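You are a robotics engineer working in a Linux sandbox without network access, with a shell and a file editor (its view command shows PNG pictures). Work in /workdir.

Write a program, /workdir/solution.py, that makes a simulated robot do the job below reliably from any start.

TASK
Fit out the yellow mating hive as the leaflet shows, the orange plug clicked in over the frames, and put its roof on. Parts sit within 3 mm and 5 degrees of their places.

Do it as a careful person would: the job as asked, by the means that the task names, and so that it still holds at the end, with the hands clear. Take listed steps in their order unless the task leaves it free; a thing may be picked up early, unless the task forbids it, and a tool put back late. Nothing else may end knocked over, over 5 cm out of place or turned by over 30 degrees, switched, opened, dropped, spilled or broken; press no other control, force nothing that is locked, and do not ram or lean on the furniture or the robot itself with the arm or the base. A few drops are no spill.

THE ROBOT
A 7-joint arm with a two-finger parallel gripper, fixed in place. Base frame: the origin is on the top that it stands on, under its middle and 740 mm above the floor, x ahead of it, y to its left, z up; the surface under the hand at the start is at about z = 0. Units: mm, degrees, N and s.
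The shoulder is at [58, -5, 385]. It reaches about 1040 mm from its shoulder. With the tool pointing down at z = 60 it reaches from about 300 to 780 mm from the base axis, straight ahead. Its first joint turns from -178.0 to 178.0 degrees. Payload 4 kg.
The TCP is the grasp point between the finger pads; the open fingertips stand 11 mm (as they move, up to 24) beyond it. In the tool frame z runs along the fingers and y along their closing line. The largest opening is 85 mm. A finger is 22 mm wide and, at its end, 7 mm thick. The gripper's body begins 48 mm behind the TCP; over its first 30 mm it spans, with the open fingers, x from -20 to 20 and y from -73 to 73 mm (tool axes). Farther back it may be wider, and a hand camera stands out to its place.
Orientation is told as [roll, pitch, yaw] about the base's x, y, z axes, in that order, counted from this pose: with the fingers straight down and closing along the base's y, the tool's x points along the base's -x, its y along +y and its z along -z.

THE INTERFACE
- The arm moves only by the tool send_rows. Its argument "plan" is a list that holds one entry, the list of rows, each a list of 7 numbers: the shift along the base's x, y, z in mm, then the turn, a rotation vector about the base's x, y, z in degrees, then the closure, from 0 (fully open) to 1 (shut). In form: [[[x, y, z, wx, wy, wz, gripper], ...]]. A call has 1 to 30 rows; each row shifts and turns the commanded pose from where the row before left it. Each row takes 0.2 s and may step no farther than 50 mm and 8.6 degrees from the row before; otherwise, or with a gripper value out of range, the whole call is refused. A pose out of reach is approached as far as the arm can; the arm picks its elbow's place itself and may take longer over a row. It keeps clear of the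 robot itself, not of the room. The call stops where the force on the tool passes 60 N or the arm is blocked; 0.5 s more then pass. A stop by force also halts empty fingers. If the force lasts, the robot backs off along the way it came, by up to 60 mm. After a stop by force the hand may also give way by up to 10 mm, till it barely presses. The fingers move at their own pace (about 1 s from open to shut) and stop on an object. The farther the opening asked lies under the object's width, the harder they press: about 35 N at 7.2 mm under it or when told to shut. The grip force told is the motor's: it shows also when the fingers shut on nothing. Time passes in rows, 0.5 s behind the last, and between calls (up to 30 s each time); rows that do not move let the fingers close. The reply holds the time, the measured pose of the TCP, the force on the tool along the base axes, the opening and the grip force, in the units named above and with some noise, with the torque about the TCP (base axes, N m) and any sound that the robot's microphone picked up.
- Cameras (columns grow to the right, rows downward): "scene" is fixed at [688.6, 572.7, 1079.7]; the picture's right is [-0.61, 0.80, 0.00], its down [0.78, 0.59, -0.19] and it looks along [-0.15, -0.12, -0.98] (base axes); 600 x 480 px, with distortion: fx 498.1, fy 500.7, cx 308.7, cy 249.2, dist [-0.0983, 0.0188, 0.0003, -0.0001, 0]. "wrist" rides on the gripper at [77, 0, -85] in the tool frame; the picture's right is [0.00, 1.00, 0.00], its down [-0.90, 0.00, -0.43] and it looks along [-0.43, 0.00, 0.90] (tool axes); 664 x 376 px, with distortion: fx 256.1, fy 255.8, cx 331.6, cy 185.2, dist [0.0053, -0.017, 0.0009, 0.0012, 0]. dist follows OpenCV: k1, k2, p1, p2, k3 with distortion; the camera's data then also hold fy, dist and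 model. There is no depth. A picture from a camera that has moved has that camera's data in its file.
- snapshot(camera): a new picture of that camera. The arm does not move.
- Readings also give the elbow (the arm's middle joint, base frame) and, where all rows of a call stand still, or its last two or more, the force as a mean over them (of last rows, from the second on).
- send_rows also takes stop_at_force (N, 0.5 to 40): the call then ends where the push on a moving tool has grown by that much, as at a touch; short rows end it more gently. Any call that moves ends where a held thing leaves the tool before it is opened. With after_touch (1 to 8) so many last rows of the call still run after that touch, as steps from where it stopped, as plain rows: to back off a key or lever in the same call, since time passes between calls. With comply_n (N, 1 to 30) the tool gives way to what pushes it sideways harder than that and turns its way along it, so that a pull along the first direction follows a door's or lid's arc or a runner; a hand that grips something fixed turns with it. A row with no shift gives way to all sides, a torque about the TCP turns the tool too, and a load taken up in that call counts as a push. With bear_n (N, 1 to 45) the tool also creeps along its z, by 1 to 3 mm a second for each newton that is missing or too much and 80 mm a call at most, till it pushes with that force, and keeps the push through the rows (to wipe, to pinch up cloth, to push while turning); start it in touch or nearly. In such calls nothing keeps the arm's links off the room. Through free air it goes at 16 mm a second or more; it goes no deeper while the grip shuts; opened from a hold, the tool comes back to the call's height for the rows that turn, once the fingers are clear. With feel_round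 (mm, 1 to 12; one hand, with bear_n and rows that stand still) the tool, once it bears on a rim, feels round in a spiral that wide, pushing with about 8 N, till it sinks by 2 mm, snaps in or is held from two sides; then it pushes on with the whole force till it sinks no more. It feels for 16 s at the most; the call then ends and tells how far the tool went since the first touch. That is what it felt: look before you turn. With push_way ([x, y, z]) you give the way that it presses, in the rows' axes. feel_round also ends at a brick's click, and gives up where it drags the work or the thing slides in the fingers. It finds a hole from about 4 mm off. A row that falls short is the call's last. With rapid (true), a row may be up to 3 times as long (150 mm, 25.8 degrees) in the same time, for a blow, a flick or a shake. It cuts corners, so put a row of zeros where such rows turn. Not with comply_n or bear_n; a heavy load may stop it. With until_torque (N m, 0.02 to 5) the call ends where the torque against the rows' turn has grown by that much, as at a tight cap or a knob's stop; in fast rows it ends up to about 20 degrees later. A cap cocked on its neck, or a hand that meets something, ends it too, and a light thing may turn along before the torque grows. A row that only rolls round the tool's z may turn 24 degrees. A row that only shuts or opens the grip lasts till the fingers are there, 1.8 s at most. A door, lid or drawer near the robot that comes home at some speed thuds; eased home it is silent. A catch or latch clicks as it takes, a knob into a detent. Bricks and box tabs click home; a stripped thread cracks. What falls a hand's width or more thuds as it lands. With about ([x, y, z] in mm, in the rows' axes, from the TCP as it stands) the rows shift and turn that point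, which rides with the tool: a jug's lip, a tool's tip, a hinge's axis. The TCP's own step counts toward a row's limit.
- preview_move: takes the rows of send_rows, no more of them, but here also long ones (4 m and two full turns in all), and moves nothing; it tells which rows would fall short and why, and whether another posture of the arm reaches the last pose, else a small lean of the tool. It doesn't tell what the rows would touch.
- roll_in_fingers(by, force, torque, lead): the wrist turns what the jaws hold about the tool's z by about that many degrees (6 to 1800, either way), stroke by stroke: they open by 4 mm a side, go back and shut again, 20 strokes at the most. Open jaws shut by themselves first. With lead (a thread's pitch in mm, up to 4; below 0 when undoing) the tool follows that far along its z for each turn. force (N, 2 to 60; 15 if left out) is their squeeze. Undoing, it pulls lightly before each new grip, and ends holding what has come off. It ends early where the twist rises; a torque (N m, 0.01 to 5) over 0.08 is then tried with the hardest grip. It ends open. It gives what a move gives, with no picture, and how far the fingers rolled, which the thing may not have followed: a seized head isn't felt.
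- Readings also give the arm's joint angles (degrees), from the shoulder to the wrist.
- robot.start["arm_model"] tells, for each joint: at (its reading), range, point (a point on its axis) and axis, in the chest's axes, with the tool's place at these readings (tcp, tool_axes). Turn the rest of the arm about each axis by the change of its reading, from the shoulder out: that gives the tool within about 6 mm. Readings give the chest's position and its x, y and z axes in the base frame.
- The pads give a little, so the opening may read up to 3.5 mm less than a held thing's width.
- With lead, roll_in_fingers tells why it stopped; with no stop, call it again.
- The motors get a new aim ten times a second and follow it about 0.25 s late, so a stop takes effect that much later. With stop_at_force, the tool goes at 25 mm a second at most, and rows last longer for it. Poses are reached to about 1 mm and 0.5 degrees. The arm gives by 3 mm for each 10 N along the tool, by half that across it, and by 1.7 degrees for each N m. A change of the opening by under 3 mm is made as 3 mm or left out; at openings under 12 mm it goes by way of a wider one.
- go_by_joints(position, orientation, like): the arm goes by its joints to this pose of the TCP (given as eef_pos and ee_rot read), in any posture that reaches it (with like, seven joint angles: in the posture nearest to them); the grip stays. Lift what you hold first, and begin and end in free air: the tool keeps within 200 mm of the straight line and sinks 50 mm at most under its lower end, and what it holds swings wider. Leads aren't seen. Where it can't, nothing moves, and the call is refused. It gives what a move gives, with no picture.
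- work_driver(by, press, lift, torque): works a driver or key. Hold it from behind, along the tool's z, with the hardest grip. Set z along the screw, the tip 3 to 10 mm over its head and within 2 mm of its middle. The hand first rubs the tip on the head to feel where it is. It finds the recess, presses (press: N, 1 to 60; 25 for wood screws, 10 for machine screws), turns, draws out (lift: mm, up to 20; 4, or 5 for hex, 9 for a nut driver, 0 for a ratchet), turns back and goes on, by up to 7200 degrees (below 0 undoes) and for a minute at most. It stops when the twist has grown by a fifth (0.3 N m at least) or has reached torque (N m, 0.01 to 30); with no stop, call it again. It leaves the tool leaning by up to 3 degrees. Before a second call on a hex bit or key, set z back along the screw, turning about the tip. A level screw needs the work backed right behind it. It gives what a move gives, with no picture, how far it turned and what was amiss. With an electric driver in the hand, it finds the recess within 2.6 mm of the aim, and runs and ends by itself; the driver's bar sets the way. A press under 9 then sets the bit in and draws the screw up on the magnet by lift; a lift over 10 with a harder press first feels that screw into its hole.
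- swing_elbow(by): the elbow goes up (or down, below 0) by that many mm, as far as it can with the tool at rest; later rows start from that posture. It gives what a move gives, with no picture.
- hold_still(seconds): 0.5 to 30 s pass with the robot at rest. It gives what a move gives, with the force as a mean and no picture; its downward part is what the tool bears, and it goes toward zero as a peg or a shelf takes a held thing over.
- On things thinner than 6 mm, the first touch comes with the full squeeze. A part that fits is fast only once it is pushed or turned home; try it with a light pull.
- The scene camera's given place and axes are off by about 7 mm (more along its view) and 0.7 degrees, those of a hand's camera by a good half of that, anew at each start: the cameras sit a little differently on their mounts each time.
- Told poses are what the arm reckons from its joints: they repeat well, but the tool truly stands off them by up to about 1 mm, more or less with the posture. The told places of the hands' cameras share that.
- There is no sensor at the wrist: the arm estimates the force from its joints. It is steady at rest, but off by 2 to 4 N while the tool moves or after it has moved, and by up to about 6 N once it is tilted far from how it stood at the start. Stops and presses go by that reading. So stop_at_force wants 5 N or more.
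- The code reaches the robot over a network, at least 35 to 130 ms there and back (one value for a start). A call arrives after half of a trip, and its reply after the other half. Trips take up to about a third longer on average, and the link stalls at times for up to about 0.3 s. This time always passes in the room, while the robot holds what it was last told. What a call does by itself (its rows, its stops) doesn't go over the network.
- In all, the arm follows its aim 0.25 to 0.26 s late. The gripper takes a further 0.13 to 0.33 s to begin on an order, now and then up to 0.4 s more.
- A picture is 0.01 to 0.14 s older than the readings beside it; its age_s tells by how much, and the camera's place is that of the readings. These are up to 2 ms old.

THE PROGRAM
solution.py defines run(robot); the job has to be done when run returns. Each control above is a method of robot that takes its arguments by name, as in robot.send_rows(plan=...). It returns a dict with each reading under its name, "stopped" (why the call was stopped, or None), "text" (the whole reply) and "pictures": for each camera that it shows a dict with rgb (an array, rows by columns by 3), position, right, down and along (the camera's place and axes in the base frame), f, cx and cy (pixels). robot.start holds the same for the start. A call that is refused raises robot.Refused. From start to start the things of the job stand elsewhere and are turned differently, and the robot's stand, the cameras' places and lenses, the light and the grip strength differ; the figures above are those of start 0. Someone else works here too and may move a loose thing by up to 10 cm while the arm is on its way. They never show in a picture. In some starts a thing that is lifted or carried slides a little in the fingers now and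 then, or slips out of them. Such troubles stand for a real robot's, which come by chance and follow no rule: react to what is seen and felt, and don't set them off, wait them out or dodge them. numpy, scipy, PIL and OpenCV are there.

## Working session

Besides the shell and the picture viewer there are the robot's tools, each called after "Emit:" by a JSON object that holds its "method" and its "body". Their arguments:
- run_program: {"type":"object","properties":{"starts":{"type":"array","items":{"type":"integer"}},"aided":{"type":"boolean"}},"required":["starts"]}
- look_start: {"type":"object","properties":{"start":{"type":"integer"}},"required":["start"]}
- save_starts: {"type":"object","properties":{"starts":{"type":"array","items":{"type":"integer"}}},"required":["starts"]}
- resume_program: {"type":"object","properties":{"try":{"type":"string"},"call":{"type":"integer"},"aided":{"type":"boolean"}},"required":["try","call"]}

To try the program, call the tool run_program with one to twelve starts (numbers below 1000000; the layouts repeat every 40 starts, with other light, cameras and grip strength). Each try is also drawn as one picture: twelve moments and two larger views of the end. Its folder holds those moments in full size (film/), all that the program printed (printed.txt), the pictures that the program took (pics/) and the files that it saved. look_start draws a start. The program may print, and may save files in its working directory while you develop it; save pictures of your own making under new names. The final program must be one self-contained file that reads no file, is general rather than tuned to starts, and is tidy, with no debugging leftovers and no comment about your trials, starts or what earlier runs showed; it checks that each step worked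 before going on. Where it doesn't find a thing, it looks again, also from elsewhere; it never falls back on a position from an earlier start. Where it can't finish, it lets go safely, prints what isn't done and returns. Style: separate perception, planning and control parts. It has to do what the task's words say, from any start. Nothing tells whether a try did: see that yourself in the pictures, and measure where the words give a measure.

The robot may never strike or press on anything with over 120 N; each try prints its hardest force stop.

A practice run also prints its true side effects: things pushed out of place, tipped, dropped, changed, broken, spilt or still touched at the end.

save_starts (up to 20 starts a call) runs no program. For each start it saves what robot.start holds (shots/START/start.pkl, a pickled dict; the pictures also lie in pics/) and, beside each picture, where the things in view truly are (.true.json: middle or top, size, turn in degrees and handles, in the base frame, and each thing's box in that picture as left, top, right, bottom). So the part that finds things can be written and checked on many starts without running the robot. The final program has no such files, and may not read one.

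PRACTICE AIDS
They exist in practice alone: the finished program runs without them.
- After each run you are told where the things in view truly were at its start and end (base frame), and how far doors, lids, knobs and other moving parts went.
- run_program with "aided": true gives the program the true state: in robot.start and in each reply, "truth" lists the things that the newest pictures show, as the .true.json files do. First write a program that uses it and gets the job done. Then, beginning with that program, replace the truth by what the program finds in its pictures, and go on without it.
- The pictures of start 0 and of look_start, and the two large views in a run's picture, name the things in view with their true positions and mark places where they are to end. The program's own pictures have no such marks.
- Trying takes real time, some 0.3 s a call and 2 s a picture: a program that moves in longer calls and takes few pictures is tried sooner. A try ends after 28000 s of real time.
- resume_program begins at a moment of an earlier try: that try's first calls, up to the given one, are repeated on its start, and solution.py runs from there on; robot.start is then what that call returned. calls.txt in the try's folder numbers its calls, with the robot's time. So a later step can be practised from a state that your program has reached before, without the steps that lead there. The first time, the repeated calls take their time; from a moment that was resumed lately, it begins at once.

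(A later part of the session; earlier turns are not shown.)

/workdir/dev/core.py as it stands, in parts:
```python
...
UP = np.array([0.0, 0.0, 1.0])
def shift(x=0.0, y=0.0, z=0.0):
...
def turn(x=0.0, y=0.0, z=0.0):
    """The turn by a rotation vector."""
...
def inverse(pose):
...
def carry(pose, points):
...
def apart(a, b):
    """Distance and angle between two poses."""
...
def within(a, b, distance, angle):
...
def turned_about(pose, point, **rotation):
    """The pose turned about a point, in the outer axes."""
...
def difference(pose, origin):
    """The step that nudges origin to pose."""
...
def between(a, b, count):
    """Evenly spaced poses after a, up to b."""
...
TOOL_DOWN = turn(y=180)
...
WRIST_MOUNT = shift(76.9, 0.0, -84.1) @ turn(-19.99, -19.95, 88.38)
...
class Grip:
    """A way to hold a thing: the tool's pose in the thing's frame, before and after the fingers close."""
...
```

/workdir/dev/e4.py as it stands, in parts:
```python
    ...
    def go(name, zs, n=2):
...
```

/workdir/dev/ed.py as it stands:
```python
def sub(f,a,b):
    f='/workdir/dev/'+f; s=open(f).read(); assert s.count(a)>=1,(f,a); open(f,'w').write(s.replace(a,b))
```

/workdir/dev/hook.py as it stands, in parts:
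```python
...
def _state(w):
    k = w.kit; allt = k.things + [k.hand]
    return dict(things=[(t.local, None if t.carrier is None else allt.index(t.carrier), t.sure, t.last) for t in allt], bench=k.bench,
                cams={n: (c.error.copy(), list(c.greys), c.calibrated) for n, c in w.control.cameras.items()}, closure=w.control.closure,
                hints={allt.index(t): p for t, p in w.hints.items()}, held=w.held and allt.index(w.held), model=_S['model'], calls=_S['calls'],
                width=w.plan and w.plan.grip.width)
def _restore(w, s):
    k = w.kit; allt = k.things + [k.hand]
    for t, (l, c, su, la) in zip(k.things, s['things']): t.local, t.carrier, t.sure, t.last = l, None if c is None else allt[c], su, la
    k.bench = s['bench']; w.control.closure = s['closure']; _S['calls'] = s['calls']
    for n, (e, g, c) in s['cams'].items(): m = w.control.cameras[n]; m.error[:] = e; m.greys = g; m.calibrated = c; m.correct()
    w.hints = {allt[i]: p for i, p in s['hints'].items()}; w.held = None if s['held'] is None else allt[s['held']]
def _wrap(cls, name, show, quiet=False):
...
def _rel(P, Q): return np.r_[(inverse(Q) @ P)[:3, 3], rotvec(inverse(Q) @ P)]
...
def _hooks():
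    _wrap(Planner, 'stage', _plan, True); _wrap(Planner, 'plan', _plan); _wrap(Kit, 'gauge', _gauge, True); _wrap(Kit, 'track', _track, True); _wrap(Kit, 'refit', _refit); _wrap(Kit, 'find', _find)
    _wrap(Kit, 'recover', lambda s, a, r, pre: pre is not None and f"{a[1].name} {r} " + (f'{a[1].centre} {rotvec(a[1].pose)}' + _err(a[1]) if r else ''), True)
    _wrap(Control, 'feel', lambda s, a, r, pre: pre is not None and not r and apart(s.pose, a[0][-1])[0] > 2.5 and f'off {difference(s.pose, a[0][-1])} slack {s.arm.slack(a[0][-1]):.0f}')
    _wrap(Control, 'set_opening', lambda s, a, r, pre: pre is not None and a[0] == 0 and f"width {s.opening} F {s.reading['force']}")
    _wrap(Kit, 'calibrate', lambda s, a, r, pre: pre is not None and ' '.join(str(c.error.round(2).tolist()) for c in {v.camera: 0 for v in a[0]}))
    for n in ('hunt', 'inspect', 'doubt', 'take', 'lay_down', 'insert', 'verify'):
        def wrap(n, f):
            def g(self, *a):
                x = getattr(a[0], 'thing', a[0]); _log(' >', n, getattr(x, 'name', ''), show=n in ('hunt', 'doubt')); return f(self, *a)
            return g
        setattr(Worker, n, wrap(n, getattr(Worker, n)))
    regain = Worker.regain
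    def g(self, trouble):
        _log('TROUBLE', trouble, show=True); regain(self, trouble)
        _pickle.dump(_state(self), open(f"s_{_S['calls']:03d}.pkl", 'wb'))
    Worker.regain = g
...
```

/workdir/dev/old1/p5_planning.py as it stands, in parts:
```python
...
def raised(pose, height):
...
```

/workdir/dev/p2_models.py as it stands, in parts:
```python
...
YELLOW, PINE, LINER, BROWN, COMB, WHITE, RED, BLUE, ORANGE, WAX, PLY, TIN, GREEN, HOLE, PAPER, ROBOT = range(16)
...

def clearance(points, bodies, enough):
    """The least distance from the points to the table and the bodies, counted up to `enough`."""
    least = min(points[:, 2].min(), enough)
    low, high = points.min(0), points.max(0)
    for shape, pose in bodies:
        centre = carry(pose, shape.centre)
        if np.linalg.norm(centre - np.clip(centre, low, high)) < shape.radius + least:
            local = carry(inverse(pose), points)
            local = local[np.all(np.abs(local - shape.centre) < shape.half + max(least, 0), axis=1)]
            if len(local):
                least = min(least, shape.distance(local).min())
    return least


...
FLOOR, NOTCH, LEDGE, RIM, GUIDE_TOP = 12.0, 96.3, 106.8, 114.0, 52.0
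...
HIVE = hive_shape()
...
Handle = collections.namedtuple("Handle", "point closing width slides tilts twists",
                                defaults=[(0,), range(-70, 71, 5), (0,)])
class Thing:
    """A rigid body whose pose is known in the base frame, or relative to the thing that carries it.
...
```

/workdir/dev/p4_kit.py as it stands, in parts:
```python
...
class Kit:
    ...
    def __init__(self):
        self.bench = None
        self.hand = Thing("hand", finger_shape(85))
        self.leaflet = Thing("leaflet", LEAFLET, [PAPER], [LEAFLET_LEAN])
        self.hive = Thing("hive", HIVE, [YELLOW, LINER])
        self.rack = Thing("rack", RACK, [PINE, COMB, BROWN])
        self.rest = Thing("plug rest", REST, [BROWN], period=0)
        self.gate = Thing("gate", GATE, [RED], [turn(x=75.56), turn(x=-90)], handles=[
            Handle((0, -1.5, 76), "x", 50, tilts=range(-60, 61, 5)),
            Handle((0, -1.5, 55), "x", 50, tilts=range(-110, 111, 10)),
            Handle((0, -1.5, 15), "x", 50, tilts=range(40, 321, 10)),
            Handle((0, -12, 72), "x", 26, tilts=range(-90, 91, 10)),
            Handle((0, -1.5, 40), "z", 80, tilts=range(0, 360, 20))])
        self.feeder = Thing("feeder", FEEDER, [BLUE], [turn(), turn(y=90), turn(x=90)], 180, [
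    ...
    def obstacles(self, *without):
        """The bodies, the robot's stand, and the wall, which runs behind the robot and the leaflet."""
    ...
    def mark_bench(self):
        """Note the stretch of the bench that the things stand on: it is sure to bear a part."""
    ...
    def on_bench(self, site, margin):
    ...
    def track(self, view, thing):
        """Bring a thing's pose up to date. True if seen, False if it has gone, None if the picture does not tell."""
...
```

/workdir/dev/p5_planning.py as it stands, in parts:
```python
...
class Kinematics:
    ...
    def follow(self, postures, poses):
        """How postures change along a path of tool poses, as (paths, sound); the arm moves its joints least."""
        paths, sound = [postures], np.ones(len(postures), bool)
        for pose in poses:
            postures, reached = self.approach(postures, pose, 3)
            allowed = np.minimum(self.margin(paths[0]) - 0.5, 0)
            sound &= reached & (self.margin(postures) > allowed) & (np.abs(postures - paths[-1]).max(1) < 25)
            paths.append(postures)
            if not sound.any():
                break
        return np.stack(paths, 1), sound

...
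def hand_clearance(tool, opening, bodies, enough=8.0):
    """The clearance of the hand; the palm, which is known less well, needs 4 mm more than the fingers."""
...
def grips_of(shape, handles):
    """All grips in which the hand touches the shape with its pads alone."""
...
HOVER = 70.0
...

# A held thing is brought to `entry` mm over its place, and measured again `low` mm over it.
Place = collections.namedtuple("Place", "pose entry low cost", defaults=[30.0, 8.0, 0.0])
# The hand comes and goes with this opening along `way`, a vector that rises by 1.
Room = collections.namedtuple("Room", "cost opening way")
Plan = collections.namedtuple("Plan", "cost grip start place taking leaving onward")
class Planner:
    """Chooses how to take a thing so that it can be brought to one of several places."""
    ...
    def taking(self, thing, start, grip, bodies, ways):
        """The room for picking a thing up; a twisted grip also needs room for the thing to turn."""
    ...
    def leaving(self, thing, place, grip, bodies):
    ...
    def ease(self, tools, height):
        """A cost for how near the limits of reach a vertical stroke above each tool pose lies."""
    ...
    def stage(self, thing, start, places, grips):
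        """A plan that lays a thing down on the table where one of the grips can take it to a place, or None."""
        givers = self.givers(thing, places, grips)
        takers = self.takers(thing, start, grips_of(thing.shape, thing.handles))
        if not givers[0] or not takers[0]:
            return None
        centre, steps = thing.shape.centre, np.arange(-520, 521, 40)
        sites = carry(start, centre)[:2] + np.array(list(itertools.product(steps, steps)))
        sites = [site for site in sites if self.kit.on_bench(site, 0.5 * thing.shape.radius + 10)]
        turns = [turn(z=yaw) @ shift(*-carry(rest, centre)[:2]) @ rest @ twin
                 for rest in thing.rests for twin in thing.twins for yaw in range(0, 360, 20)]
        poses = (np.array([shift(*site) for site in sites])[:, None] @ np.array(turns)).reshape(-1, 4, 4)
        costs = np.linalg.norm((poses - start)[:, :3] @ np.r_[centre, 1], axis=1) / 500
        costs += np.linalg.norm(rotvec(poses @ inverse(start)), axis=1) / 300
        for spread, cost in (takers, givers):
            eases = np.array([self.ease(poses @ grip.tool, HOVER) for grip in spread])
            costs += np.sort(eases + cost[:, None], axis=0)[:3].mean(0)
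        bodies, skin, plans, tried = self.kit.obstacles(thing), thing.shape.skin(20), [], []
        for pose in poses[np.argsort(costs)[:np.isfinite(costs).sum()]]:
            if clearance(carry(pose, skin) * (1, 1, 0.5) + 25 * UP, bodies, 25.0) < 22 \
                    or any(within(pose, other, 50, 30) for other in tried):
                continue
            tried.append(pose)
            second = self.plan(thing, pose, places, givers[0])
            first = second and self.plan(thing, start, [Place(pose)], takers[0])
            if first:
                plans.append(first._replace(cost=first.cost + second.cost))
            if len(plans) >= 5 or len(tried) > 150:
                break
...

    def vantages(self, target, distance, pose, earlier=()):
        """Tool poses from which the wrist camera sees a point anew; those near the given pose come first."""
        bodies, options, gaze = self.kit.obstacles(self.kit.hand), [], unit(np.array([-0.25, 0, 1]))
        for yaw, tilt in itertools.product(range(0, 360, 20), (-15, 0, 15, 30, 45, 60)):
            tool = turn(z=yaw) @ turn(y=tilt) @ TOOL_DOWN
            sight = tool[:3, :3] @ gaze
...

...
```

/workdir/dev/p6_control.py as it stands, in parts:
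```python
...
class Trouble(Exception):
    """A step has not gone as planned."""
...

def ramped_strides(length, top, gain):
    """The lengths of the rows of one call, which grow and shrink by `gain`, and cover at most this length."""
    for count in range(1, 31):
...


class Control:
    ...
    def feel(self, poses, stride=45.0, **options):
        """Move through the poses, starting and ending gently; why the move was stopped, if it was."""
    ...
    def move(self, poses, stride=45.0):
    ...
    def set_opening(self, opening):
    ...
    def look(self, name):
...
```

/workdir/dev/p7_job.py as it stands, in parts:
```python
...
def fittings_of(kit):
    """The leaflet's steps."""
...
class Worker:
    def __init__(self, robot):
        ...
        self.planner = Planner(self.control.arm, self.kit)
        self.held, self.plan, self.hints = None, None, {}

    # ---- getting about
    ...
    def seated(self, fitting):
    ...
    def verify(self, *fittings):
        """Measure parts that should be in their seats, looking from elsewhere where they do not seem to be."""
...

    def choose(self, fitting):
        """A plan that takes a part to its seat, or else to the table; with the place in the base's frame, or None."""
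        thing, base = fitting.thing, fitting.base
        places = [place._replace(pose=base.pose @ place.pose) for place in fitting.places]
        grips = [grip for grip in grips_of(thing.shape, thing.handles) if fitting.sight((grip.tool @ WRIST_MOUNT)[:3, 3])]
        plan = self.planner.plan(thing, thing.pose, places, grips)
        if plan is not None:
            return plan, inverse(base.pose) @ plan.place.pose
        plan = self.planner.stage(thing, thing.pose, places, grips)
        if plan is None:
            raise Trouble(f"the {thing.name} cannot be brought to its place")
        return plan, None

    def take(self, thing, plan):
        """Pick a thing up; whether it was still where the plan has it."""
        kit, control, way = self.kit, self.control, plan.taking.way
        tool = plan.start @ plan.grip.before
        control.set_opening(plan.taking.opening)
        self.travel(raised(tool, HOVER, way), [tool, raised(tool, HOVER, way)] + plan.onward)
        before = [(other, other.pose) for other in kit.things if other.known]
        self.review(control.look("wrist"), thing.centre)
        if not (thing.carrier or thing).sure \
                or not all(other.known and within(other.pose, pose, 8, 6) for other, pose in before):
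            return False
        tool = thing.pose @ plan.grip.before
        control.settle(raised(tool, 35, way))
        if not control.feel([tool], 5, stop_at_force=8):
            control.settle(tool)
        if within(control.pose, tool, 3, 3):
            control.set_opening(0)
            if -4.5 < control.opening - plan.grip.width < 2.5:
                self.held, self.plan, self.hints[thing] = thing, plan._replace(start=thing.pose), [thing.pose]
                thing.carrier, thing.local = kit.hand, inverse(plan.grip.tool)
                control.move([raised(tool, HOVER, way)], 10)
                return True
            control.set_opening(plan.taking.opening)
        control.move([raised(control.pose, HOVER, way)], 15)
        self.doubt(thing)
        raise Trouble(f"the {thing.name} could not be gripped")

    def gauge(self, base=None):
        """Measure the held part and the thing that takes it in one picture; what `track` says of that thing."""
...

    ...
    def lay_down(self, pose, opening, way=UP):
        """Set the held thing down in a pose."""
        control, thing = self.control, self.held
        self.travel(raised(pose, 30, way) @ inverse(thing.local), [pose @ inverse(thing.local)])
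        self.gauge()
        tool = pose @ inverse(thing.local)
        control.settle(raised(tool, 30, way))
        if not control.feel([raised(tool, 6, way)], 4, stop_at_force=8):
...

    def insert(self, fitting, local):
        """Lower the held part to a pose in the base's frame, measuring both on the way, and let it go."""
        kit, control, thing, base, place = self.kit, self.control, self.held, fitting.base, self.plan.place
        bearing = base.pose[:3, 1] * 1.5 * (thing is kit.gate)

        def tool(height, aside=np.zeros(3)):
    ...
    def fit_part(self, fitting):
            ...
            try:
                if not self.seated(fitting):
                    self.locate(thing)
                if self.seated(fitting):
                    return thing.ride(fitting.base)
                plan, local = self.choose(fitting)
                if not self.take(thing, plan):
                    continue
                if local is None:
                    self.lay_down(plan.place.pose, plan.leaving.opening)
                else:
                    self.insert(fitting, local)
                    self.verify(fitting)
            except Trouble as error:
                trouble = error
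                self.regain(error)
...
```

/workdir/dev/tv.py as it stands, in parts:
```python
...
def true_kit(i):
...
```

```bash
cd /workdir/dev; python - <<'E'
from ed import sub
sub('p2_models.py','''def clearance(points, bodies, enough):
    """The least distance from the points to the table and the bodies, counted up to `enough`."""
    least = min(points[:, 2].min(), enough)
''','''def clearance(points, bodies, enough, table=True):
    """The least distance from the points to the bodies and the table, counted up to `enough`."""
    least = min(points[:, 2].min(), enough) if table else enough
''')
sub('p4_kit.py','''        self.hive = Thing("hive", HIVE, [YELLOW, LINER])
''','''        self.hive = Thing("hive", HIVE, [YELLOW, LINER], handles=[
            Handle((0, y, RIM - 2.5), "y", 5, (-90, -45, 0, 45, 90), (0,)) for y in (-71.5, 71.5)] + [
            Handle((x, 0, RIM - 2.5), "x", 4.6, (-40, 0, 40), (0,)) for x in (-118.7, 118.7)])
''')
sub('p5_planning.py','''# A held thing is brought to `entry` mm over its place, and measured again `low` mm over it.
Place = collections.namedtuple("Place", "pose entry low cost", defaults=[30.0, 8.0, 0.0])
''','''# A held thing is brought to `entry` mm over its place, and measured again `low` mm over it.
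# `local` is the pose in the frame of the thing that takes it, if that is not the table.
Place = collections.namedtuple("Place", "pose entry low cost local", defaults=[30.0, 8.0, 0.0, None])
''')
sub('p5_planning.py','''            if clearance(carry(pose, skin) * (1, 1, 0.5) + 25 * UP, bodies, 25.0) < 22 \\
                    or any(within(pose, other, 50, 30) for other in tried):
''','''            if clearance(carry(pose, skin), bodies, 25.0, table=False) < 20 \\
                    or any(within(pose, other, 50, 30) for other in tried):
''')
sub('p5_planning.py','''        centre, steps = thing.shape.centre, np.arange(-520, 521, 40)
''','''        centre, steps = thing.shape.centre, np.arange(-1000, 1001, 40)
''')
sub('p5_planning.py','''        sites = [site for site in sites if self.kit.on_bench(site, 0.5 * thing.shape.radius + 10)]
''','''        bodies, skin, plans, tried = self.kit.obstacles(thing), thing.shape.skin(20), [], []
        sites = [site for site in sites if self.kit.on_bench(site, 0.5 * thing.shape.radius + 10)
                 and clearance(np.array([[*site, 5], [*site, 50]]), bodies, 50.0, table=False) > 0.4 * thing.shape.radius]
''')
sub('p5_planning.py','''        bodies, skin, plans, tried = self.kit.obstacles(thing), thing.shape.skin(20), [], []
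        for pose in poses''','''        for pose in poses''')
sub('p5_planning.py','''    def vantages(self''','''    def choose(self, fitting):
        """A plan that takes a part to its seat, or else to the table, or None."""
        thing = fitting.thing
        places = [place._replace(pose=fitting.base.pose @ place.pose, local=place.pose) for place in fitting.places]
        grips = [grip for grip in grips_of(thing.shape, thing.handles)
                 if fitting.sight((grip.tool @ WRIST_MOUNT)[:3, 3])]
        return self.plan(thing, thing.pose, places, grips) or self.stage(thing, thing.pose, places, grips)

    def drag(self, thing, goal):
        """A plan that slides a thing over the table to a pose, or None."""
        bodies, skin, plans = self.kit.obstacles(thing), thing.shape.skin(12), []
        gaps = [clearance(carry(pose, skin), bodies, 10.0, table=False) for pose in between(thing.pose, goal, 4)]
        if min(gaps) < 6 or not self.kit.on_bench(goal[:2, 3], 60):
            return None
        for grip in grips_of(thing.shape, thing.handles):
            pick, put = thing.pose @ grip.tool, goal @ grip.tool
            cost = self.ease(pick, HOVER) + self.ease(put, HOVER) + np.linalg.norm(grip.lever) / 100
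            if cost < min((plan.cost for plan in plans), default=np.inf) and hand_clearance(put, 20, bodies) > 5:
                room = self.room(pick, grip.width, (4,), self.kit.obstacles(), (thing.shape, thing.pose))
                plans.append(Plan(cost + room.cost, grip, thing.pose, Place(goal), room, room, [put]))
        return min((plan for plan in plans if plan.cost < np.inf), key=lambda plan: plan.cost, default=None)

    def shunt(self, fitting, home):
        """A plan that slides the hive to a pose near `home` in which a part can be fitted, or None."""
        hive, start, goals, options = self.kit.hive, self.kit.hive.pose, [], []
        seat = inverse(start) @ fitting.base.pose @ fitting.seat
        for distance, bearing, yaw in itertools.product((20, 38), range(0, 360, 45), (0, -12, 12, -23, 23)):
            goal = shift(*carry(turn(z=bearing), (distance, 0, 0))) @ turned_about(home, carry(home, HIVE.centre), z=yaw)
            far = np.linalg.norm(((goal @ seat)[:3, 3] - self.arm.shoulder)[:2])
            goals.append((apart(goal, start) @ np.array([0.01, 0.02]) + max(far - 600, 0) / 25, goal))
        for cost, goal in sorted(goals, key=lambda option: option[0]):
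            drag = self.drag(hive, goal)
            hive.pose = goal
            plan = drag and self.choose(fitting)
            hive.pose = start
            if plan:
                options.append(drag._replace(cost=cost + plan.cost))
            if len(options) >= 5:
                break
        return min(options, key=lambda plan: plan.cost, default=None)

    def vantages(self''')
sub('p7_job.py','''    def choose(self, fitting):
        """A plan that takes a part to its seat, or else to the table; with the place in the base's frame, or None."""
        thing, base = fitting.thing, fitting.base
        places = [place._replace(pose=base.pose @ place.pose) for place in fitting.places]
        grips = [grip for grip in grips_of(thing.shape, thing.handles) if fitting.sight((grip.tool @ WRIST_MOUNT)[:3, 3])]
        plan = self.planner.plan(thing, thing.pose, places, grips)
        if plan is not None:
            return plan, inverse(base.pose) @ plan.place.pose
        plan = self.planner.stage(thing, thing.pose, places, grips)
        if plan is None:
            raise Trouble(f"the {thing.name} cannot be brought to its place")
        return plan, None

    def take(self, thing, plan):
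        """Pick a thing up; whether it was still where the plan has it."""
        kit, control, way = self.kit, self.control, plan.taking.way
        tool = plan.start @ plan.grip.before
''','''    def pinch(self, thing, plan):
        """Close the fingers on a thing; False if it, or what is round it, is no longer where the plan has it."""
        kit, control, way = self.kit, self.control, plan.taking.way
        tool = self.goal = plan.start @ plan.grip.before
''')
sub('p7_job.py','''            if -4.5 < control.opening - plan.grip.width < 2.5:
                self.held, self.plan, self.hints[thing] = thing, plan._replace(start=thing.pose), [thing.pose]
                thing.carrier, thing.local = kit.hand, inverse(plan.grip.tool)
                control.move([raised(tool, HOVER, way)], 10)
                return True
''','''            if -min(4.5, 0.8 * plan.grip.width) < control.opening - plan.grip.width < 2.5:
                return True
''')
sub('p7_job.py','''    def gauge(self, base=None):''','''    def lift(self, thing, plan):
        self.held, self.plan, self.hints[thing] = thing, plan._replace(start=thing.pose), [thing.pose]
        thing.carrier, thing.local = self.kit.hand, inverse(plan.grip.tool)
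        self.control.move([raised(self.control.aim, HOVER, plan.taking.way)], 10)
        self.goal = plan.place.pose @ plan.grip.tool

    def shunt(self, fitting):
        """Slide the hive by its rim, well within what counts as its place, so that a part can be fitted."""
        control, hive = self.control, self.kit.hive
        plan = self.planner.shunt(fitting, hive.pose @ self.home)
        if plan is None:
            raise Hopeless(f"the {fitting.thing.name} cannot be brought to its place")
        if not self.pinch(hive, plan):
            return
        home = hive.pose @ self.home
        for _ in range(3):
            grip = inverse(hive.pose) @ control.pose
            stop = control.feel([plan.place.pose @ grip], 4, stop_at_force=30)
            hive.pose = control.pose @ inverse(grip)
            if not self.kit.track(control.look("wrist"), hive) or stop or within(hive.pose, plan.place.pose, 4, 3):
                break
        self.home, hive.sure = inverse(hive.pose) @ home, False
        control.set_opening(plan.leaving.opening + 8)
        control.move([raised(control.pose, HOVER)], 10)

    def gauge(self, base=None):''')
sub('p7_job.py','''    def insert(self, fitting, local):
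        """Lower the held part to a pose in the base's frame, measuring both on the way, and let it go."""
        kit, control, thing, base, place = self.kit, self.control, self.held, fitting.base, self.plan.place
        bearing = base.pose[:3, 1] * 1.5 * (thing is kit.gate)
''','''    def insert(self, fitting):
        """Lower the held part into its place, measuring both on the way, and let it go."""
        kit, control, thing, base, place = self.kit, self.control, self.held, fitting.base, self.plan.place
        local, bearing = place.local, base.pose[:3, 1] * 1.5 * (thing is kit.gate)
''')
sub('p7_job.py','''                plan, local = self.choose(fitting)
                if not self.take(thing, plan):
                    continue
                if local is None:
                    self.lay_down(plan.place.pose, plan.leaving.opening)
                else:
                    self.insert(fitting, local)
                    self.verify(fitting)
            except Trouble as error:
''','''                plan = self.planner.choose(fitting)
                if plan is None:
                    self.shunt(fitting)
                elif self.pinch(thing, plan):
                    self.lift(thing, plan)
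                    if plan.place.local is None:
                        self.lay_down(plan.place.pose, plan.leaving.opening)
                    else:
                        self.insert(fitting)
                        self.verify(fitting)
            except Hopeless:
                raise
            except Trouble as error:
''')
sub('p7_job.py','''        control, thing = self.control, self.held
        try:
            if thing is not None''','''        control, thing = self.control, self.held
        if self.goal is not None and not isinstance(trouble, Dropped):
            self.planner.failures.append(self.goal)
        try:
            if thing is not None''')
sub('p7_job.py','''            try:
                if not self.seated(fitting):
                    self.locate''','''            try:
                self.goal = None
                if not self.seated(fitting):
                    self.locate''')
sub('p7_job.py','''        self.held, self.plan, self.hints = None, None, {}
''','''        self.held, self.plan = None, None
        self.goal = None  # the tool pose that the hand is making for
        self.hints = {}  # for each part, poses near which it may have fallen
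        self.home = np.eye(4)  # where the hive belongs, in its own frame
''')
sub('p6_control.py','''def ramped_strides''','''class Hopeless(Trouble):
    """Trying again would not help."""


def ramped_strides''')
sub('hook.py',"'doubt', 'take', 'lay_down', 'insert', 'verify')","'doubt', 'pinch', 'shunt', 'lay_down', 'insert', 'verify')")
sub('hook.py',"show=n in ('hunt', 'doubt')","show=n in ('hunt', 'shunt')")
sub('hook.py',"_wrap(Planner, 'plan', _plan);","_wrap(Planner, 'plan', _plan); _wrap(Planner, 'shunt', lambda s, a, r, pre: pre is not None and (r and f'{r.cost:.1f} {_rel(r.place.pose, r.start)} at {r.grip.pinch}' or 'None'), True);")
sub('hook.py',"width=w.plan and w.plan.grip.width)","width=w.plan and w.plan.grip.width, home=w.home)")
sub('hook.py',"    w.hints = {allt[i]","    w.home = s.get('home', w.home); w.hints = {allt[i]")
E
cat > t10.py <<'E'
from tv import *
for i in map(int,sys.argv[1:]):
    k,K,r=true_kit(i); k.mark_bench(); pl=Planner(K,k); out=f'{i:2d}'; t0=time.time(); home=k.hive.pose
    for f in fittings_of(k):
        t=f.thing
        if t.known:
            t1=time.time(); p=pl.choose(f)
            if p is None:
                s=pl.shunt(f,home)
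                if s: out+=f' |SHUNT {difference(s.place.pose,s.start)[[0,1,5]].round()} at {s.grip.pinch.round()} {time.time()-t1:.0f}s'; k.hive.pose=s.place.pose; p=pl.choose(f)
            if p is None: out+=f' |{t.name} NONE {time.time()-t1:.0f}s'
            else:
                if p.place.local is None: out+=f' |{t.name[:2]} staged {p.cost:3.1f} {apart(p.start,p.place.pose)[0]:.0f}mm {apart(p.start,p.place.pose)[1]:.0f}d {time.time()-t1:.0f}s'
                elif p.grip.twist or p.taking.way[:2].any() or not p.onward or p.cost>5: out+=f' |{t.name[:2]} {p.cost:.1f}'
                out+=(f' tw{p.grip.twist}' if p.grip.twist else '')+(' slant' if p.taking.way[:2].any() else '')+('' if p.onward else ' SWING')+(' Z' if p.grip.width==80 else '')
        t.carrier=f.base; t.local=f.seat
    print(out,f'[{time.time()-t0:.0f}s]',flush=True)
E
python mk.py; export OMP_NUM_THREADS=1 OPENBLAS_NUM_THREADS=1; (python t10.py 17 35 > /tmp/a.txt 2>&1 & python t10.py 31 38 > /tmp/b.txt 2>&1; wait); cat /tmp/a.txt /tmp/b.txt
```

```text
17 |gate NONE 6s |frame 2 NONE 5s |frame 1 NONE 4s |pl staged 8.7 204mm 29d 37s [70s]
Traceback (most recent call last):
  File "/workdir/dev/t10.py", line 7, in <module>
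    t1=time.time(); p=pl.choose(f)
                      ~~~~~~~~~^^^
  File "/workdir/dev/core.py", line 1315, in choose
    return self.plan(thing, thing.pose, places, grips) or self.stage(thing, thing.pose, places, grips)
                                                          ~~~~~~~~~~^^^^^^^^^^^^^^^^^^^^^^^^^^^^^^^^^^
  File "/workdir/dev/core.py", line 1290, in stage
    poses = (np.array([shift(*site) for site in sites])[:, None] @ np.array(turns)).reshape(-1, 4, 4)
             ~~~~~~~~~~~~~~~~~~~~~~~~~~~~~~~~~~~~~~~~~~~~~~~~~~~~^~~~~~~~~~~~~~~~~
ValueError: matmul: Input operand 1 has a mismatch in its core dimension 0, with gufunc signature (n?,k),(k,m?)->(n?,m?) (size 4 is different from 1)
31 |gate NONE 5s |pl 6.5 [29s]
38 |gate NONE 7s |pl staged 7.7 2mm 30d 13s [33s]
```

```bash
cd /workdir/dev; python - <<'E'
from ed import sub
sub('p5_planning.py','''        sites = [site for site in sites if self.kit.on_bench(site, 0.5 * thing.shape.radius + 10)
                 and clearance(np.array([[*site, 5], [*site, 50]]), bodies, 50.0, table=False) > 0.4 * thing.shape.radius]
''','''        margin = 0.5 * thing.shape.radius
        sites = [site for site in sites if self.kit.on_bench(site, margin + 10)
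                 and clearance(np.array([[*site, 5], [*site, 50]]), bodies, margin, table=False) >= margin]
''')
sub('p5_planning.py','''(np.array([shift(*site) for site in sites])[:, None] @ np.array(turns))''','''(np.array([shift(*site) for site in sites]).reshape(-1, 1, 4, 4) @ np.array(turns))''')
E
cat p[0-9]_*.py > core.py; python - <<'E'
from tv import *
k,K,r=true_kit(17); k.mark_bench(); G=grips_of(HIVE,k.hive.handles); print(len(G)); pl=Planner(K,k)
for g in G[:4]: print(g.pinch,g.cost,g.tool[:3,3])
h=k.hive.handles[0]; aside=shift(z=1000)
frame = shift(*h.point) @ TOOL_DOWN
for b in (5,2,-1):
    g=Grip(HIVE,frame@shift(z=b),5,0); print(b,g.cost,hand_clearance(aside @ g.tool, g.width + 4, [(HIVE, aside)], 2.0))
print(k.on_bench(k.hive.pose[:2,3],60), cv2.pointPolygonTest(k.bench,tuple(map(float,k.hive.pose[:2,3])),True))
g=G[0]; T=k.hive.pose@g.tool; print(pl.room(T,5,(4,),k.obstacles(),(HIVE,k.hive.pose)), hand_clearance(T,5,k.obstacles()))
E
```

```text
64
[ 90.  -71.5 111.5] 1.4924050144892729 [ 90.   -71.5  133.91]
[ 90.  -71.5 113.5] 2.1105794120443453 [ 90.   -71.5  136.91]
[ 90.  -71.5 111.5] 1.4924050144892729 [ 90.   -71.5  133.91]
[ 90.  -71.5 113.5] 2.1105794120443453 [ 90.   -71.5  136.91]
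5 1.0552897060221726 -0.37911253080987706
2 1.4924050144892729 2.0
-1 2.1105794120443453 2.0
True 131.52914708014322
Room(cost=inf, opening=None, way=array([0., 0., 1.])) -9.947598300641403e-14
```

```bash
cd /workdir/dev; python - <<'E'
from ed import sub
sub('p5_planning.py','''                room = self.room(pick, grip.width, (4,), self.kit.obstacles(), (thing.shape, thing.pose))
''','''                others = [body for body in self.kit.obstacles() if body[0] is not thing.shape]
                room = self.room(pick, grip.width, (5,), others, (thing.shape, thing.pose))
''')
sub('p5_planning.py','''self.ease(put, HOVER) + np.linalg.norm(grip.lever) / 100''','''self.ease(put, HOVER) + grip.cost + np.linalg.norm(grip.lever) / 100''')
E
python mk.py; export OMP_NUM_THREADS=1 OPENBLAS_NUM_THREADS=1; (python t10.py 17 35 > /tmp/a.txt 2>&1 & python t10.py 31 38 > /tmp/b.txt 2>&1; wait); cat /tmp/a.txt /tmp/b.txt
```

```text
17 |SHUNT [-35.  -0.  12.] at [ 45. -72. 112.] 53s |ga staged 12.6 57mm 88d 61s |SHUNT [ -9.   3. -35.] at [ 90. -72. 112.] 18s |pl staged 8.7 204mm 29d 41s [143s]
35 |ga staged 12.6 277mm 52d 5s |cr staged 6.6 671mm 103d 20s |pl staged 8.1 3mm 82d 13s |ro 6.2 tw12 [49s]
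31 |SHUNT [  0. -38.   0.] at [  0. -72. 112.] 46s |ga staged 19.7 335mm 113d 53s slant |pl 6.4 [77s]
38 |SHUNT [-27. -27.   0.] at [  0. -72. 112.] 104s |ga staged 15.0 61mm 95d 110s |pl staged 7.6 2mm 30d 11s [133s]
```

Emit:
{"method": "run_program", "body": {"starts": [17,31,38,2], "aided": true}}

```text
start 17: the program ran to its end; ended at 773 s after 492 calls; force stops 0; side effects: none; picture: runs/016_start17/film.png
truly, at the start (base frame, mm): yellow mating hive middle [740.0, -43.0, 57.0], turned 167.0 degrees; little comb frame middle [572.0, 127.0, 51.0], turned 136.0 degrees; little comb frame middle [543.0, 154.0, 51.0], turned 136.0 degrees; little comb frame middle [514.0, 182.0, 51.0], turned 136.0 degrees; little comb frame middle [485.0, 209.0, 51.0], turned 136.0 degrees; white queen excluder middle [458.0, 236.0, 55.0], turned 136.0 degrees; red entrance gate middle [385.0, 91.0, 3.0], turned 88.0 degrees; blue bee feeder middle [472.0, -126.0, 45.0], turned -32.0 degrees; plywood crown board middle [792.0, -410.0, 12.0], turned 139.0 degrees; tin hive roof middle [952.0, -287.0, 31.0], turned 137.0 degrees; orange cell plug middle [277.0, -182.0, 14.0], turned -129.0 degrees; slotted frame holder middle [502.0, 193.0, 15.0], turned 136.0 degrees
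truly, at the end (base frame, mm): yellow mating hive middle [712.0, -15.0, 57.0], turned 165.0 degrees; little comb frame middle [572.0, 127.0, 51.0], turned 136.0 degrees; little comb frame middle [543.0, 154.0, 51.0], turned 136.0 degrees; little comb frame middle [514.0, 182.0, 51.0], turned 136.0 degrees; little comb frame middle [485.0, 209.0, 51.0], turned 136.0 degrees; white queen excluder middle [458.0, 236.0, 55.0], turned 136.0 degrees; red entrance gate middle [676.0, -159.0, 3.0], turned 50.0 degrees; blue bee feeder middle [472.0, -126.0, 45.0], turned -32.0 degrees; plywood crown board middle [792.0, -410.0, 12.0], turned 139.0 degrees; tin hive roof middle [952.0, -287.0, 31.0], turned 137.0 degrees; orange cell plug middle [277.0, -182.0, 14.0], turned -129.0 degrees; hive leaflet middle [454.0, -427.0, 133.0], turned 132.0 degrees; wooden plug rest middle [371.0, -25.0, 12.0], turned 135.0 degrees
[ 96  158s]  > hunt gate
[105  173s]  > shunt gate
[205  353s]  > hunt gate
[285  470s]  > hunt gate
[342  545s]  > hunt gate
[398  625s]  > hunt gate
[476  734s]  > hunt gate
[491  767s]  > shunt gate
Stopped: the gate cannot be brought to its place. Not done: gate, feeder, excluder, frame 4, frame 3, frame 2, frame 1, check of the inside, crown board, plug, roof.
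[492  773s] END cpu 133 shots 92

start 31: the program ran to its end; ended at 662 s after 415 calls; force stops 0; side effects: none; picture: runs/016_start31/film.png
truly, at the start (base frame, mm): yellow mating hive middle [500.0, -383.0, 57.0], turned 96.0 degrees; little comb frame middle [552.0, -176.0, 51.0], turned 96.0 degrees; little comb frame middle [548.0, -136.0, 51.0], turned 96.0 degrees; little comb frame middle [543.0, -96.0, 51.0], turned 96.0 degrees; little comb frame middle [539.0, -56.0, 51.0], turned 96.0 degrees; white queen excluder middle [535.0, -19.0, 55.0], turned 96.0 degrees; red entrance gate middle [551.0, -228.0, 3.0], turned -87.0 degrees; blue bee feeder middle [272.0, -407.0, 45.0], turned -130.0 degrees; plywood crown board middle [287.0, -807.0, 12.0], turned 38.0 degrees; tin hive roof middle [539.0, -716.0, 31.0], turned 92.0 degrees; orange cell plug middle [429.0, -56.0, 14.0], turned 42.0 degrees; hive leaflet middle [65.0, -413.0, 133.0], turned 92.0 degrees; wooden plug rest middle [295.0, -130.0, 12.0], turned 90.0 degrees
truly, at the end (base frame, mm): yellow mating hive middle [504.0, -429.0, 57.0], turned 95.0 degrees; little comb frame middle [497.0, -517.0, 65.0], turned 95.0 degrees; little comb frame middle [493.0, -482.0, 65.0], turned 95.0 degrees; little comb frame middle [491.0, -448.0, 65.0], turned 95.0 degrees; red entrance gate middle [578.0, -475.0, 52.0], turned 95.0 degrees; plywood crown board middle [481.0, -404.0, 126.0], turned 92.0 degrees; tin hive roof middle [539.0, -716.0, 31.0], turned 92.0 degrees; orange cell plug middle [429.0, -56.0, 14.0], turned 42.0 degrees; hive leaflet middle [65.0, -413.0, 133.0], turned 92.0 degrees
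[ 18   32s]  > shunt gate
[ 32   76s] TROUBLE it slipped out of the fingers
[ 38   82s]  > shunt gate
[356  553s] TROUBLE it slipped out of the fingers
[359  554s]  > hunt crown board
[383  596s] TROUBLE there is no free way
[386  601s] TROUBLE there is no free way
[389  606s] TROUBLE there is no free way
[392  612s] TROUBLE there is no free way
[395  618s] TROUBLE there is no free way
[398  623s] TROUBLE there is no free way
[401  629s] TROUBLE there is no free way
[404  635s] TROUBLE there is no free way
[407  642s] TROUBLE there is no free way
[410  648s] TROUBLE there is no free way
[413  654s] TROUBLE there is no free way
Stopped: there is no free way. Not done: crown board, plug, roof.
[415  662s] END cpu 164 shots 79

start 38: the program ran to its end; ended at 513 s after 285 calls; force stops 0; side effects: none; picture: runs/016_start38/film.png
truly, at the start (base frame, mm): yellow mating hive middle [510.0, 508.0, 57.0], turned -78.0 degrees; little comb frame middle [252.0, 518.0, 51.0], turned 170.0 degrees; little comb frame middle [213.0, 525.0, 51.0], turned 170.0 degrees; little comb frame middle [173.0, 532.0, 51.0], turned 170.0 degrees; little comb frame middle [134.0, 539.0, 51.0], turned 170.0 degrees; white queen excluder middle [96.0, 545.0, 55.0], turned 170.0 degrees; red entrance gate middle [1.0, 287.0, 3.0], turned 105.0 degrees; blue bee feeder middle [355.0, 277.0, 45.0], turned -114.0 degrees; plywood crown board middle [773.0, 235.0, 12.0], turned -37.0 degrees; tin hive roof middle [785.0, 529.0, 31.0], turned -3.0 degrees; orange cell plug middle [247.0, 395.0, 14.0], turned 127.0 degrees; wooden plug rest middle [180.0, 295.0, 12.0], turned 180.0 degrees; hive leaflet middle [393.0, 71.0, 133.0], turned 172.0 degrees; slotted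 frame holder middle [157.0, 534.0, 15.0], turned 170.0 degrees
truly, at the end (base frame, mm): yellow mating hive middle [484.0, 482.0, 57.0], turned -77.0 degrees; little comb frame middle [263.0, 516.0, 50.0], turned 170.0 degrees; little comb frame middle [223.0, 523.0, 50.0], turned 170.0 degrees; little comb frame middle [184.0, 530.0, 50.0], turned 170.0 degrees; little comb frame middle [145.0, 537.0, 50.0], turned 170.0 degrees; white queen excluder middle [127.0, 538.0, 67.0], turned 170.0 degrees; red entrance gate middle [404.0, 518.0, 52.0], turned -77.0 degrees; blue bee feeder middle [517.0, 410.0, 57.0], turned -77.0 degrees; plywood crown board middle [773.0, 235.0, 12.0], turned -37.0 degrees; tin hive roof middle [785.0, 529.0, 31.0], turned -3.0 degrees; orange cell plug middle [247.0, 395.0, 14.0], turned 127.0 degrees
[ 16   34s]  > shunt gate
[203  314s] TROUBLE the excluder does not go in
[217  332s]  > hunt excluder
[284  479s]  > shunt excluder
Stopped: the excluder cannot be brought to its place. Not done: excluder, frame 4, frame 3, frame 2, frame 1, check of the inside, crown board, plug, roof.
[285  513s] END cpu 268 shots 51

start 2: the program ran to its end; ended at 837 s after 569 calls; force stops 0; side effects: none; picture: runs/016_start2/film.png
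truly, at the start (base frame, mm): yellow mating hive middle [492.0, 534.0, 57.0], turned 179.0 degrees; little comb frame middle [290.0, 550.0, 51.0], turned 177.0 degrees; little comb frame middle [250.0, 552.0, 51.0], turned 177.0 degrees; little comb frame middle [210.0, 555.0, 51.0], turned 177.0 degrees; little comb frame middle [170.0, 557.0, 51.0], turned 177.0 degrees; white queen excluder middle [132.0, 559.0, 55.0], turned 177.0 degrees; red entrance gate middle [328.0, 365.0, 3.0], turned -42.0 degrees; blue bee feeder middle [138.0, 350.0, 45.0], turned -178.0 degrees; plywood crown board middle [781.0, 354.0, 12.0], turned -2.0 degrees; tin hive roof middle [813.0, 539.0, 31.0], turned 178.0 degrees; orange cell plug middle [522.0, 368.0, 14.0], turned -35.0 degrees; hive leaflet middle [625.0, 117.0, 133.0], turned -180.0 degrees; wooden plug rest middle [230.0, 295.0, 12.0], turned 180.0 degrees
truly, at the end (base frame, mm): yellow mating hive middle [493.0, 533.0, 57.0], turned 179.0 degrees; red entrance gate middle [547.0, 602.0, 52.0], turned 179.0 degrees; tin hive roof middle [494.0, 519.0, 133.0], turned 178.0 degrees; slotted frame holder middle [196.0, 555.0, 15.0], turned 176.0 degrees; wooden plug rest middle [230.0, 295.0, 12.0], turned 180.0 degrees
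[261  372s] TROUBLE it slipped out of the fingers
[264  374s]  > hunt frame 2
[369  529s] TROUBLE it slipped out of the fingers
[372  532s]  > hunt crown board
[569  837s] END cpu 111 shots 93
```

```bash
cd /workdir/runs; cat > ../dev/lg.sh <<'E'
#!/bin/bash
# lg.sh run from to : condensed log between two call numbers
f=$(ls -d /workdir/runs/$(printf %03d ${1%.*})_start${1#*.})/log.txt
awk -v a=$2 -v b=$3 '{s=substr($0,2,4)+0} s>=a && s<=b' $f | grep -v -E "track.*True sh 0\.[7-9].*moved [0-2]\.[0-9] [0-1]\.[0-9]" | sed -E 's/ +/ /g; s/\[ /[/g; s/\.0? / /g' | cut -c1-${4:-170}
E
chmod +x ../dev/lg.sh; ../dev/lg.sh 16.17 0 215; echo; ../dev/lg.sh 16.17 440 500
```

```text
[0 0s] == survey cpu 0
[0 0s] find hive S sh 0.53 n 517 [734.4 -77.9 57 ] (8.8s)
[0 0s] find feeder S sh 0.85 n 148 [485.9 -132.6 45 ] 
[0 0s] find crown board S sh 0.93 n 233 [804.7 -416.9 12 ] 
[0 0s] find rack S sh 0.66 n 732 [516.2 183.8 15 ] (2.8s)
[0 0s] find roof S sh 0.82 n 377 [963.2 -295.3 31 ] 
[0 0s] find leaflet S sh 0.97 n 256 [484 -418 131.9] 
[0 0s] find gate S sh 0.84 n 83 [400.1 81.9 3.7] 
[0 0s] find plug S sh 0.76 n 60 [293 -187.8 13.8] 
[0 0s] find plug rest S sh 0.85 n 54 [387.6 -32.9 12 ] 
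[3 20s] track hive W True sh 0.53 n 600 moved 8.1 0.3 TRUE[9.8 28 0 ] 
[6 26s] track hive W True sh 0.70 n 586 moved 3.9 0 TRUE[6.2 26.6 0 ] 
[10 35s] track hive W True sh 0.52 n 935 moved 2.3 0.1 TRUE[8.2 27.7 -0 ] 
[10 35s] calibrate [-3.35, -11.1, -1.69, -0.08, 0.7, -0.67] [-1.1, 2.11, 1.54, -0.35, 0.36, -0.63] 
[10 35s] track feeder S True sh 0.82 n 149 moved 11.1 0.1 TRUE[-3 0.2 -0 ] 
[10 35s] track crown board S True sh 0.93 n 233 moved 10.4 0.2 TRUE[-5.2 -4.1 -0 ] 
[10 35s] track rack S True sh 0.20 n 40 moved 13 0.2 
[10 35s] track roof S True sh 0.86 n 375 moved 10.2 0.1 TRUE[-2.7 -3.1 0 ] 
[10 35s] track leaflet S True sh 0.96 n 256 moved 9.8 0.7 TRUE[-22.3 -15.2 1.1] 
[10 35s] track gate S True sh 0.87 n 82 moved 13.1 0.1 TRUE[-0.8 1.9 -0.7] 
[10 35s] track plug S True sh 0.76 n 59 moved 11.4 1.8 TRUE[-5.2 0.5 0.2] 
[10 35s] track plug rest S True sh 0.87 n 54 moved 12.2 0 TRUE[-3.9 1.6 -0 ] 
[12 38s] == gate cpu 19
[14 39s] > inspect gate
[17 44s] find gate W sh 0.96 n 204 [385.1 91.3 3.5] 
[17 44s] plan gate None 
[17 44s] stage gate cost 12.3 w50 gc1.7 tw0 open 68/62 way [0 0 1.] tilt 4->4 entry 30 (8.3s)
[17 44s] > pinch gate
[29 70s] set_opening width 50 F [-0.4, 2.5, 0.9] 
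[30 72s] > lay_down 
[33 76s] gauge gate True sh 0.95 n 141 dpart [-0.2 0.9 -0.1 0.8 0.1 0.1] in hive [-384.1 112.2 34 76.1 8.3 10.3] TRUE[-0.1 -0.8 0.8] 
[42 87s] > inspect gate
[45 90s] find gate W sh 0.92 n 179 [385.4 90.8 3.4] 
[45 90s] plan gate cost 8.3 w50 gc1.9 tw0 open 68/62 way [0 0 1.] tilt 41->28 entry 80 
[45 90s] > pinch gate
[57 105s] set_opening width 50 F [1.3, 1.6, 2.9] 
[58 107s] > insert gate
[63 115s] gauge gate True sh 0.90 n 164 dpart [-0.6 -5.5 -1.6 -3.6 0.3 0.3] in hive [-52.8 -87.7 122.9 2.7 0.3 0.1] TRUE[0.1 1.1 1.6] 
[68 118s] gauge gate True sh 0.94 n 163 dpart [0.1 -0 -0.3 -0 -0 0.1] in hive [-52.1 -82.1 124.5 6.7 0.1 0.2] TRUE[-0 0.6 1.9] 
[68 118s] track hive W True sh 0.66 n 359 moved 0.2 0.2 TRUE[8.7 28.8 0 ] 
[74 125s] gauge gate True sh 0.93 n 163 dpart [0.1 0.1 -0.3 0 -0.1 0 ] in hive [-52.1 -73.6 58.3 6.7 -0.1 -0 ] TRUE[0.1 0.7 2 ] 
[74 125s] track hive W True sh 0.54 n 553 moved 0.8 0.4 TRUE[9.4 28.6 -0.3] 
[81 132s] gauge gate True sh 0.94 n 138 dpart [0.1 -1.1 -0.2 -1 -0 -0 ] in hive [-52 -74 44.4 5.7 -0.2 -0 ] TRUE[0.2 0.9 1.8] 
[81 132s] track hive W True sh 0.56 n 565 moved 0.4 0.1 TRUE[9.1 29.4 -0.2] 
[83 136s] > verify gate
[85 137s] track hive W True sh 0.67 n 451 moved 1.3 0.5 TRUE[8.1 29.2 0.7] 
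[85 137s] track gate W False sh 0.13 n 32 moved 0 0 local [-51.8 -74.7 12 0 0 0 ] TRUE[27.6 -60.4 -48.4] 
[89 143s] track hive W True sh 0.68 n 878 moved 1.8 0.3 TRUE[6.9 28.8 -0.5] 
[89 143s] track gate W False sh 0.07 n 104 moved 0 0 local [-51.8 -74.7 12 0 0 0 ] TRUE[26.3 -60.7 -49.3] 
[94 156s] track hive W True sh 0.67 n 694 moved 0.5 0.2 TRUE[6.7 29 -0.9] 
[94 156s] track gate W False sh 0.15 n 108 moved 0 0 local [-51.8 -74.7 12 0 0 0 ] TRUE[26.1 -60.5 -49.4] 
[94 156s] > doubt gate
[96 158s] > hunt gate
[105 173s] recover gate True [695.6 -187.3 3.3] [60.3 57.6 72.3] TRUE[-1.6 -0.7 -0.3] (2.3s)
[105 173s] track hive W True sh 0.69 n 868 moved 0.4 0.4 TRUE[7 28.7 -0.7] 
[105 173s] plan gate None 
[105 173s] stage gate None 
[105 173s] > shunt gate
[105 173s] shunt 12.2 [-32 20.5 0.1 0 0 0 ] at [0 -71.5 111.5] (31.0s)
[105 173s] > pinch hive
[109 208s] track hive W True sh 0.61 n 494 moved 0.8 0.2 TRUE[7 29.4 -0.3] 
[117 218s] set_opening width 6 F [1.0, 2.9, 1.4] 
[118 220s] feel off [-0.4 -3.9 -0.6 -0.3 0.2 -0.4] slack 82 
[120 221s] track hive W True sh 0.46 n 383 moved 1 0.4 TRUE[6.1 30 -0.8] 
[121 222s] feel off [-1.2 -3 -0 0 0.3 -0.5] slack 82 
[123 223s] track hive W None sh 0.44 n 395 moved 0 0 TRUE[7 30 -0.6] 
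[127 228s] > inspect hive
[132 243s] find hive W sh 0.78 n 476 [705.8 -46.8 56.9] 
[132 243s] plan gate None 
[132 243s] stage gate cost 11.9 w50 gc1.7 tw0 open 68/62 way [0 0 1.] tilt 4->4 entry 30 (3.7s)
[132 243s] > pinch gate
[145 268s] set_opening width 50 F [-0.2, 3.5, -0.4] 
[146 271s] > lay_down 
[149 277s] gauge gate True sh 0.95 n 143 dpart [-0.3 0.8 -0 0.9 0.1 -0.1] in hive [-51.2 -130.3 33.2 76.3 -4.8 -5.8] TRUE[0.1 -0 0.5] 
[158 287s] > inspect gate
[161 290s] find gate W sh 0.96 n 216 [615.6 -187.1 3.2] 
[161 290s] track hive W True sh 0.57 n 551 moved 1.2 0.3 TRUE[7.2 29.3 0.8] 
[161 290s] plan gate cost 8.2 w50 gc1.9 tw0 open 68/62 way [0 0 1.] tilt 41->28 entry 80 
[161 290s] > pinch gate
[165 298s] track hive W True sh 0.59 n 437 moved 3 1.2 TRUE[8.4 31.3 -1 ] 
[173 307s] set_opening width 50 F [-0.3, 1.3, -0.4] 
[174 310s] > insert gate
[179 318s] gauge gate True sh 0.93 n 167 dpart [-0.5 1.5 0.7 0.1 0.2 0.3] in hive [-52.2 -81.3 125.2 6.6 -0.2 0.3] TRUE[0.1 0.9 -0 ] 
[185 324s] gauge gate True sh 0.94 n 166 dpart [0.2 -0 -0.7 -0.1 -0.1 0.1] in hive [-52.4 -73.7 58.5 6.3 0.1 0.4] TRUE[0.5 -0 0.7] 
[185 324s] track hive W True sh 0.61 n 523 moved 1.1 0.2 TRUE[10 29.1 -0.5] 
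[192 331s] gauge gate True sh 0.91 n 139 dpart [0 -0.9 -0.5 -0.8 -0.1 0 ] in hive [-51.3 -73.5 43.5 6 -0.4 -0.2] TRUE[-0.1 0.3 1.4] 
[192 331s] track hive W True sh 0.49 n 498 moved 0.5 0.3 TRUE[9.8 28.6 -0.3] 
[194 335s] > verify gate
[196 336s] track hive W True sh 0.64 n 438 moved 1.5 0.4 TRUE[8.5 28.9 0.5] 
[196 336s] track gate W False sh 0.13 n 33 moved 0 0 local [-51.8 -74.7 12 0 0 0 ] TRUE[-0 -75.8 -48.5] 
[199 341s] track gate W False sh 0.05 n 105 moved 0 0 local [-51.8 -74.7 12 0 0 0 ] TRUE[-2 -76.1 -49.5] 
[203 352s] track hive W True sh 0.66 n 688 moved 0.3 0.1 TRUE[6.8 28.3 -0.9] 
[203 352s] track gate W False sh 0.15 n 102 moved 0 0 local [-51.8 -74.7 12 0 0 0 ] TRUE[-2 -76.2 -49.5] 
[203 352s] > doubt gate
[205 353s] > hunt gate
[212 367s] recover gate True [637.8 -176.6 3.7] [68.9 42.3 53.7] TRUE[-0.8 -0.4 -0.7] (2.4s)
[212 367s] track hive W True sh 0.68 n 868 moved 0.4 0.4 TRUE[7.1 28.5 -0.6] 
[212 367s] plan gate None 
[212 367s] stage gate cost 11.8 w50 gc1.7 tw0 open 68/62 way [0 0 1.] tilt 4->4 entry 30 (4.2s)
[212 367s] > pinch gate

[445 692s] set_opening width 50 F [-0.2, 1.1, 2.1] 
[446 695s] > insert gate
[451 703s] gauge gate True sh 0.80 n 172 dpart [0.2 0.7 -0.1 0.4 -0.2 -0.1] in hive [-52.1 -81.7 124.4 6.7 -0.4 0.1] TRUE[0.3 0 1 ] 
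[457 710s] gauge gate True sh 0.93 n 172 dpart [-0.3 0.1 -0.5 0.1 0.2 0.2] in hive [-52.1 -73.8 58.7 6.7 -0.2 0.1] TRUE[0 0.3 1.7] 
[457 710s] track hive W True sh 0.60 n 522 moved 1 0.2 TRUE[10.2 28.5 -0.5] 
[464 716s] gauge gate True sh 0.88 n 145 dpart [0.1 -0.3 -0 -0.2 -0.1 0 ] in hive [-51.2 -73.6 43.9 6.1 -0 0.3] TRUE[0.1 0.7 2.1] 
[464 716s] track hive W True sh 0.69 n 450 moved 0.4 0.2 TRUE[10.6 28.6 -0.3] 
[466 720s] > verify gate
[468 721s] track gate W False sh 0.25 n 30 moved 0 0 local [-51.8 -74.7 12 0 0 0 ] TRUE[39.9 -61.4 -48.2] 
[471 726s] track hive W True sh 0.58 n 639 moved 2.2 0.3 TRUE[7 28.3 -0.7] 
[471 726s] track gate W False sh 0.24 n 38 moved 0 0 local [-51.8 -74.7 12 0 0 0 ] TRUE[38 -61.2 -49.6] 
[474 732s] track hive W True sh 0.68 n 837 moved 1.2 0.3 TRUE[7.5 27.5 0 ] 
[474 732s] track gate W False sh 0.18 n 102 moved 0 0 local [-51.8 -74.7 12 0 0 0 ] TRUE[38.7 -62.1 -48.4] 
[474 732s] > doubt gate
[476 734s] > hunt gate
[482 742s] recover gate False (2.8s)
[485 748s] recover gate False (4.7s)
[487 754s] find gate S sh 0.83 n 65 [678.2 -157.4 3.7] 
[487 754s] > inspect gate
[491 767s] find gate W sh 0.95 n 143 [676.2 -159.3 3.6] 
[491 767s] track hive W True sh 0.60 n 827 moved 2.3 0.9 TRUE[6.9 29.8 -0 ] 
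[491 767s] plan gate None 
[491 767s] stage gate None 
[491 767s] > shunt gate
[491 767s] shunt None 
[492 773s] END cpu 133 shots 92
```

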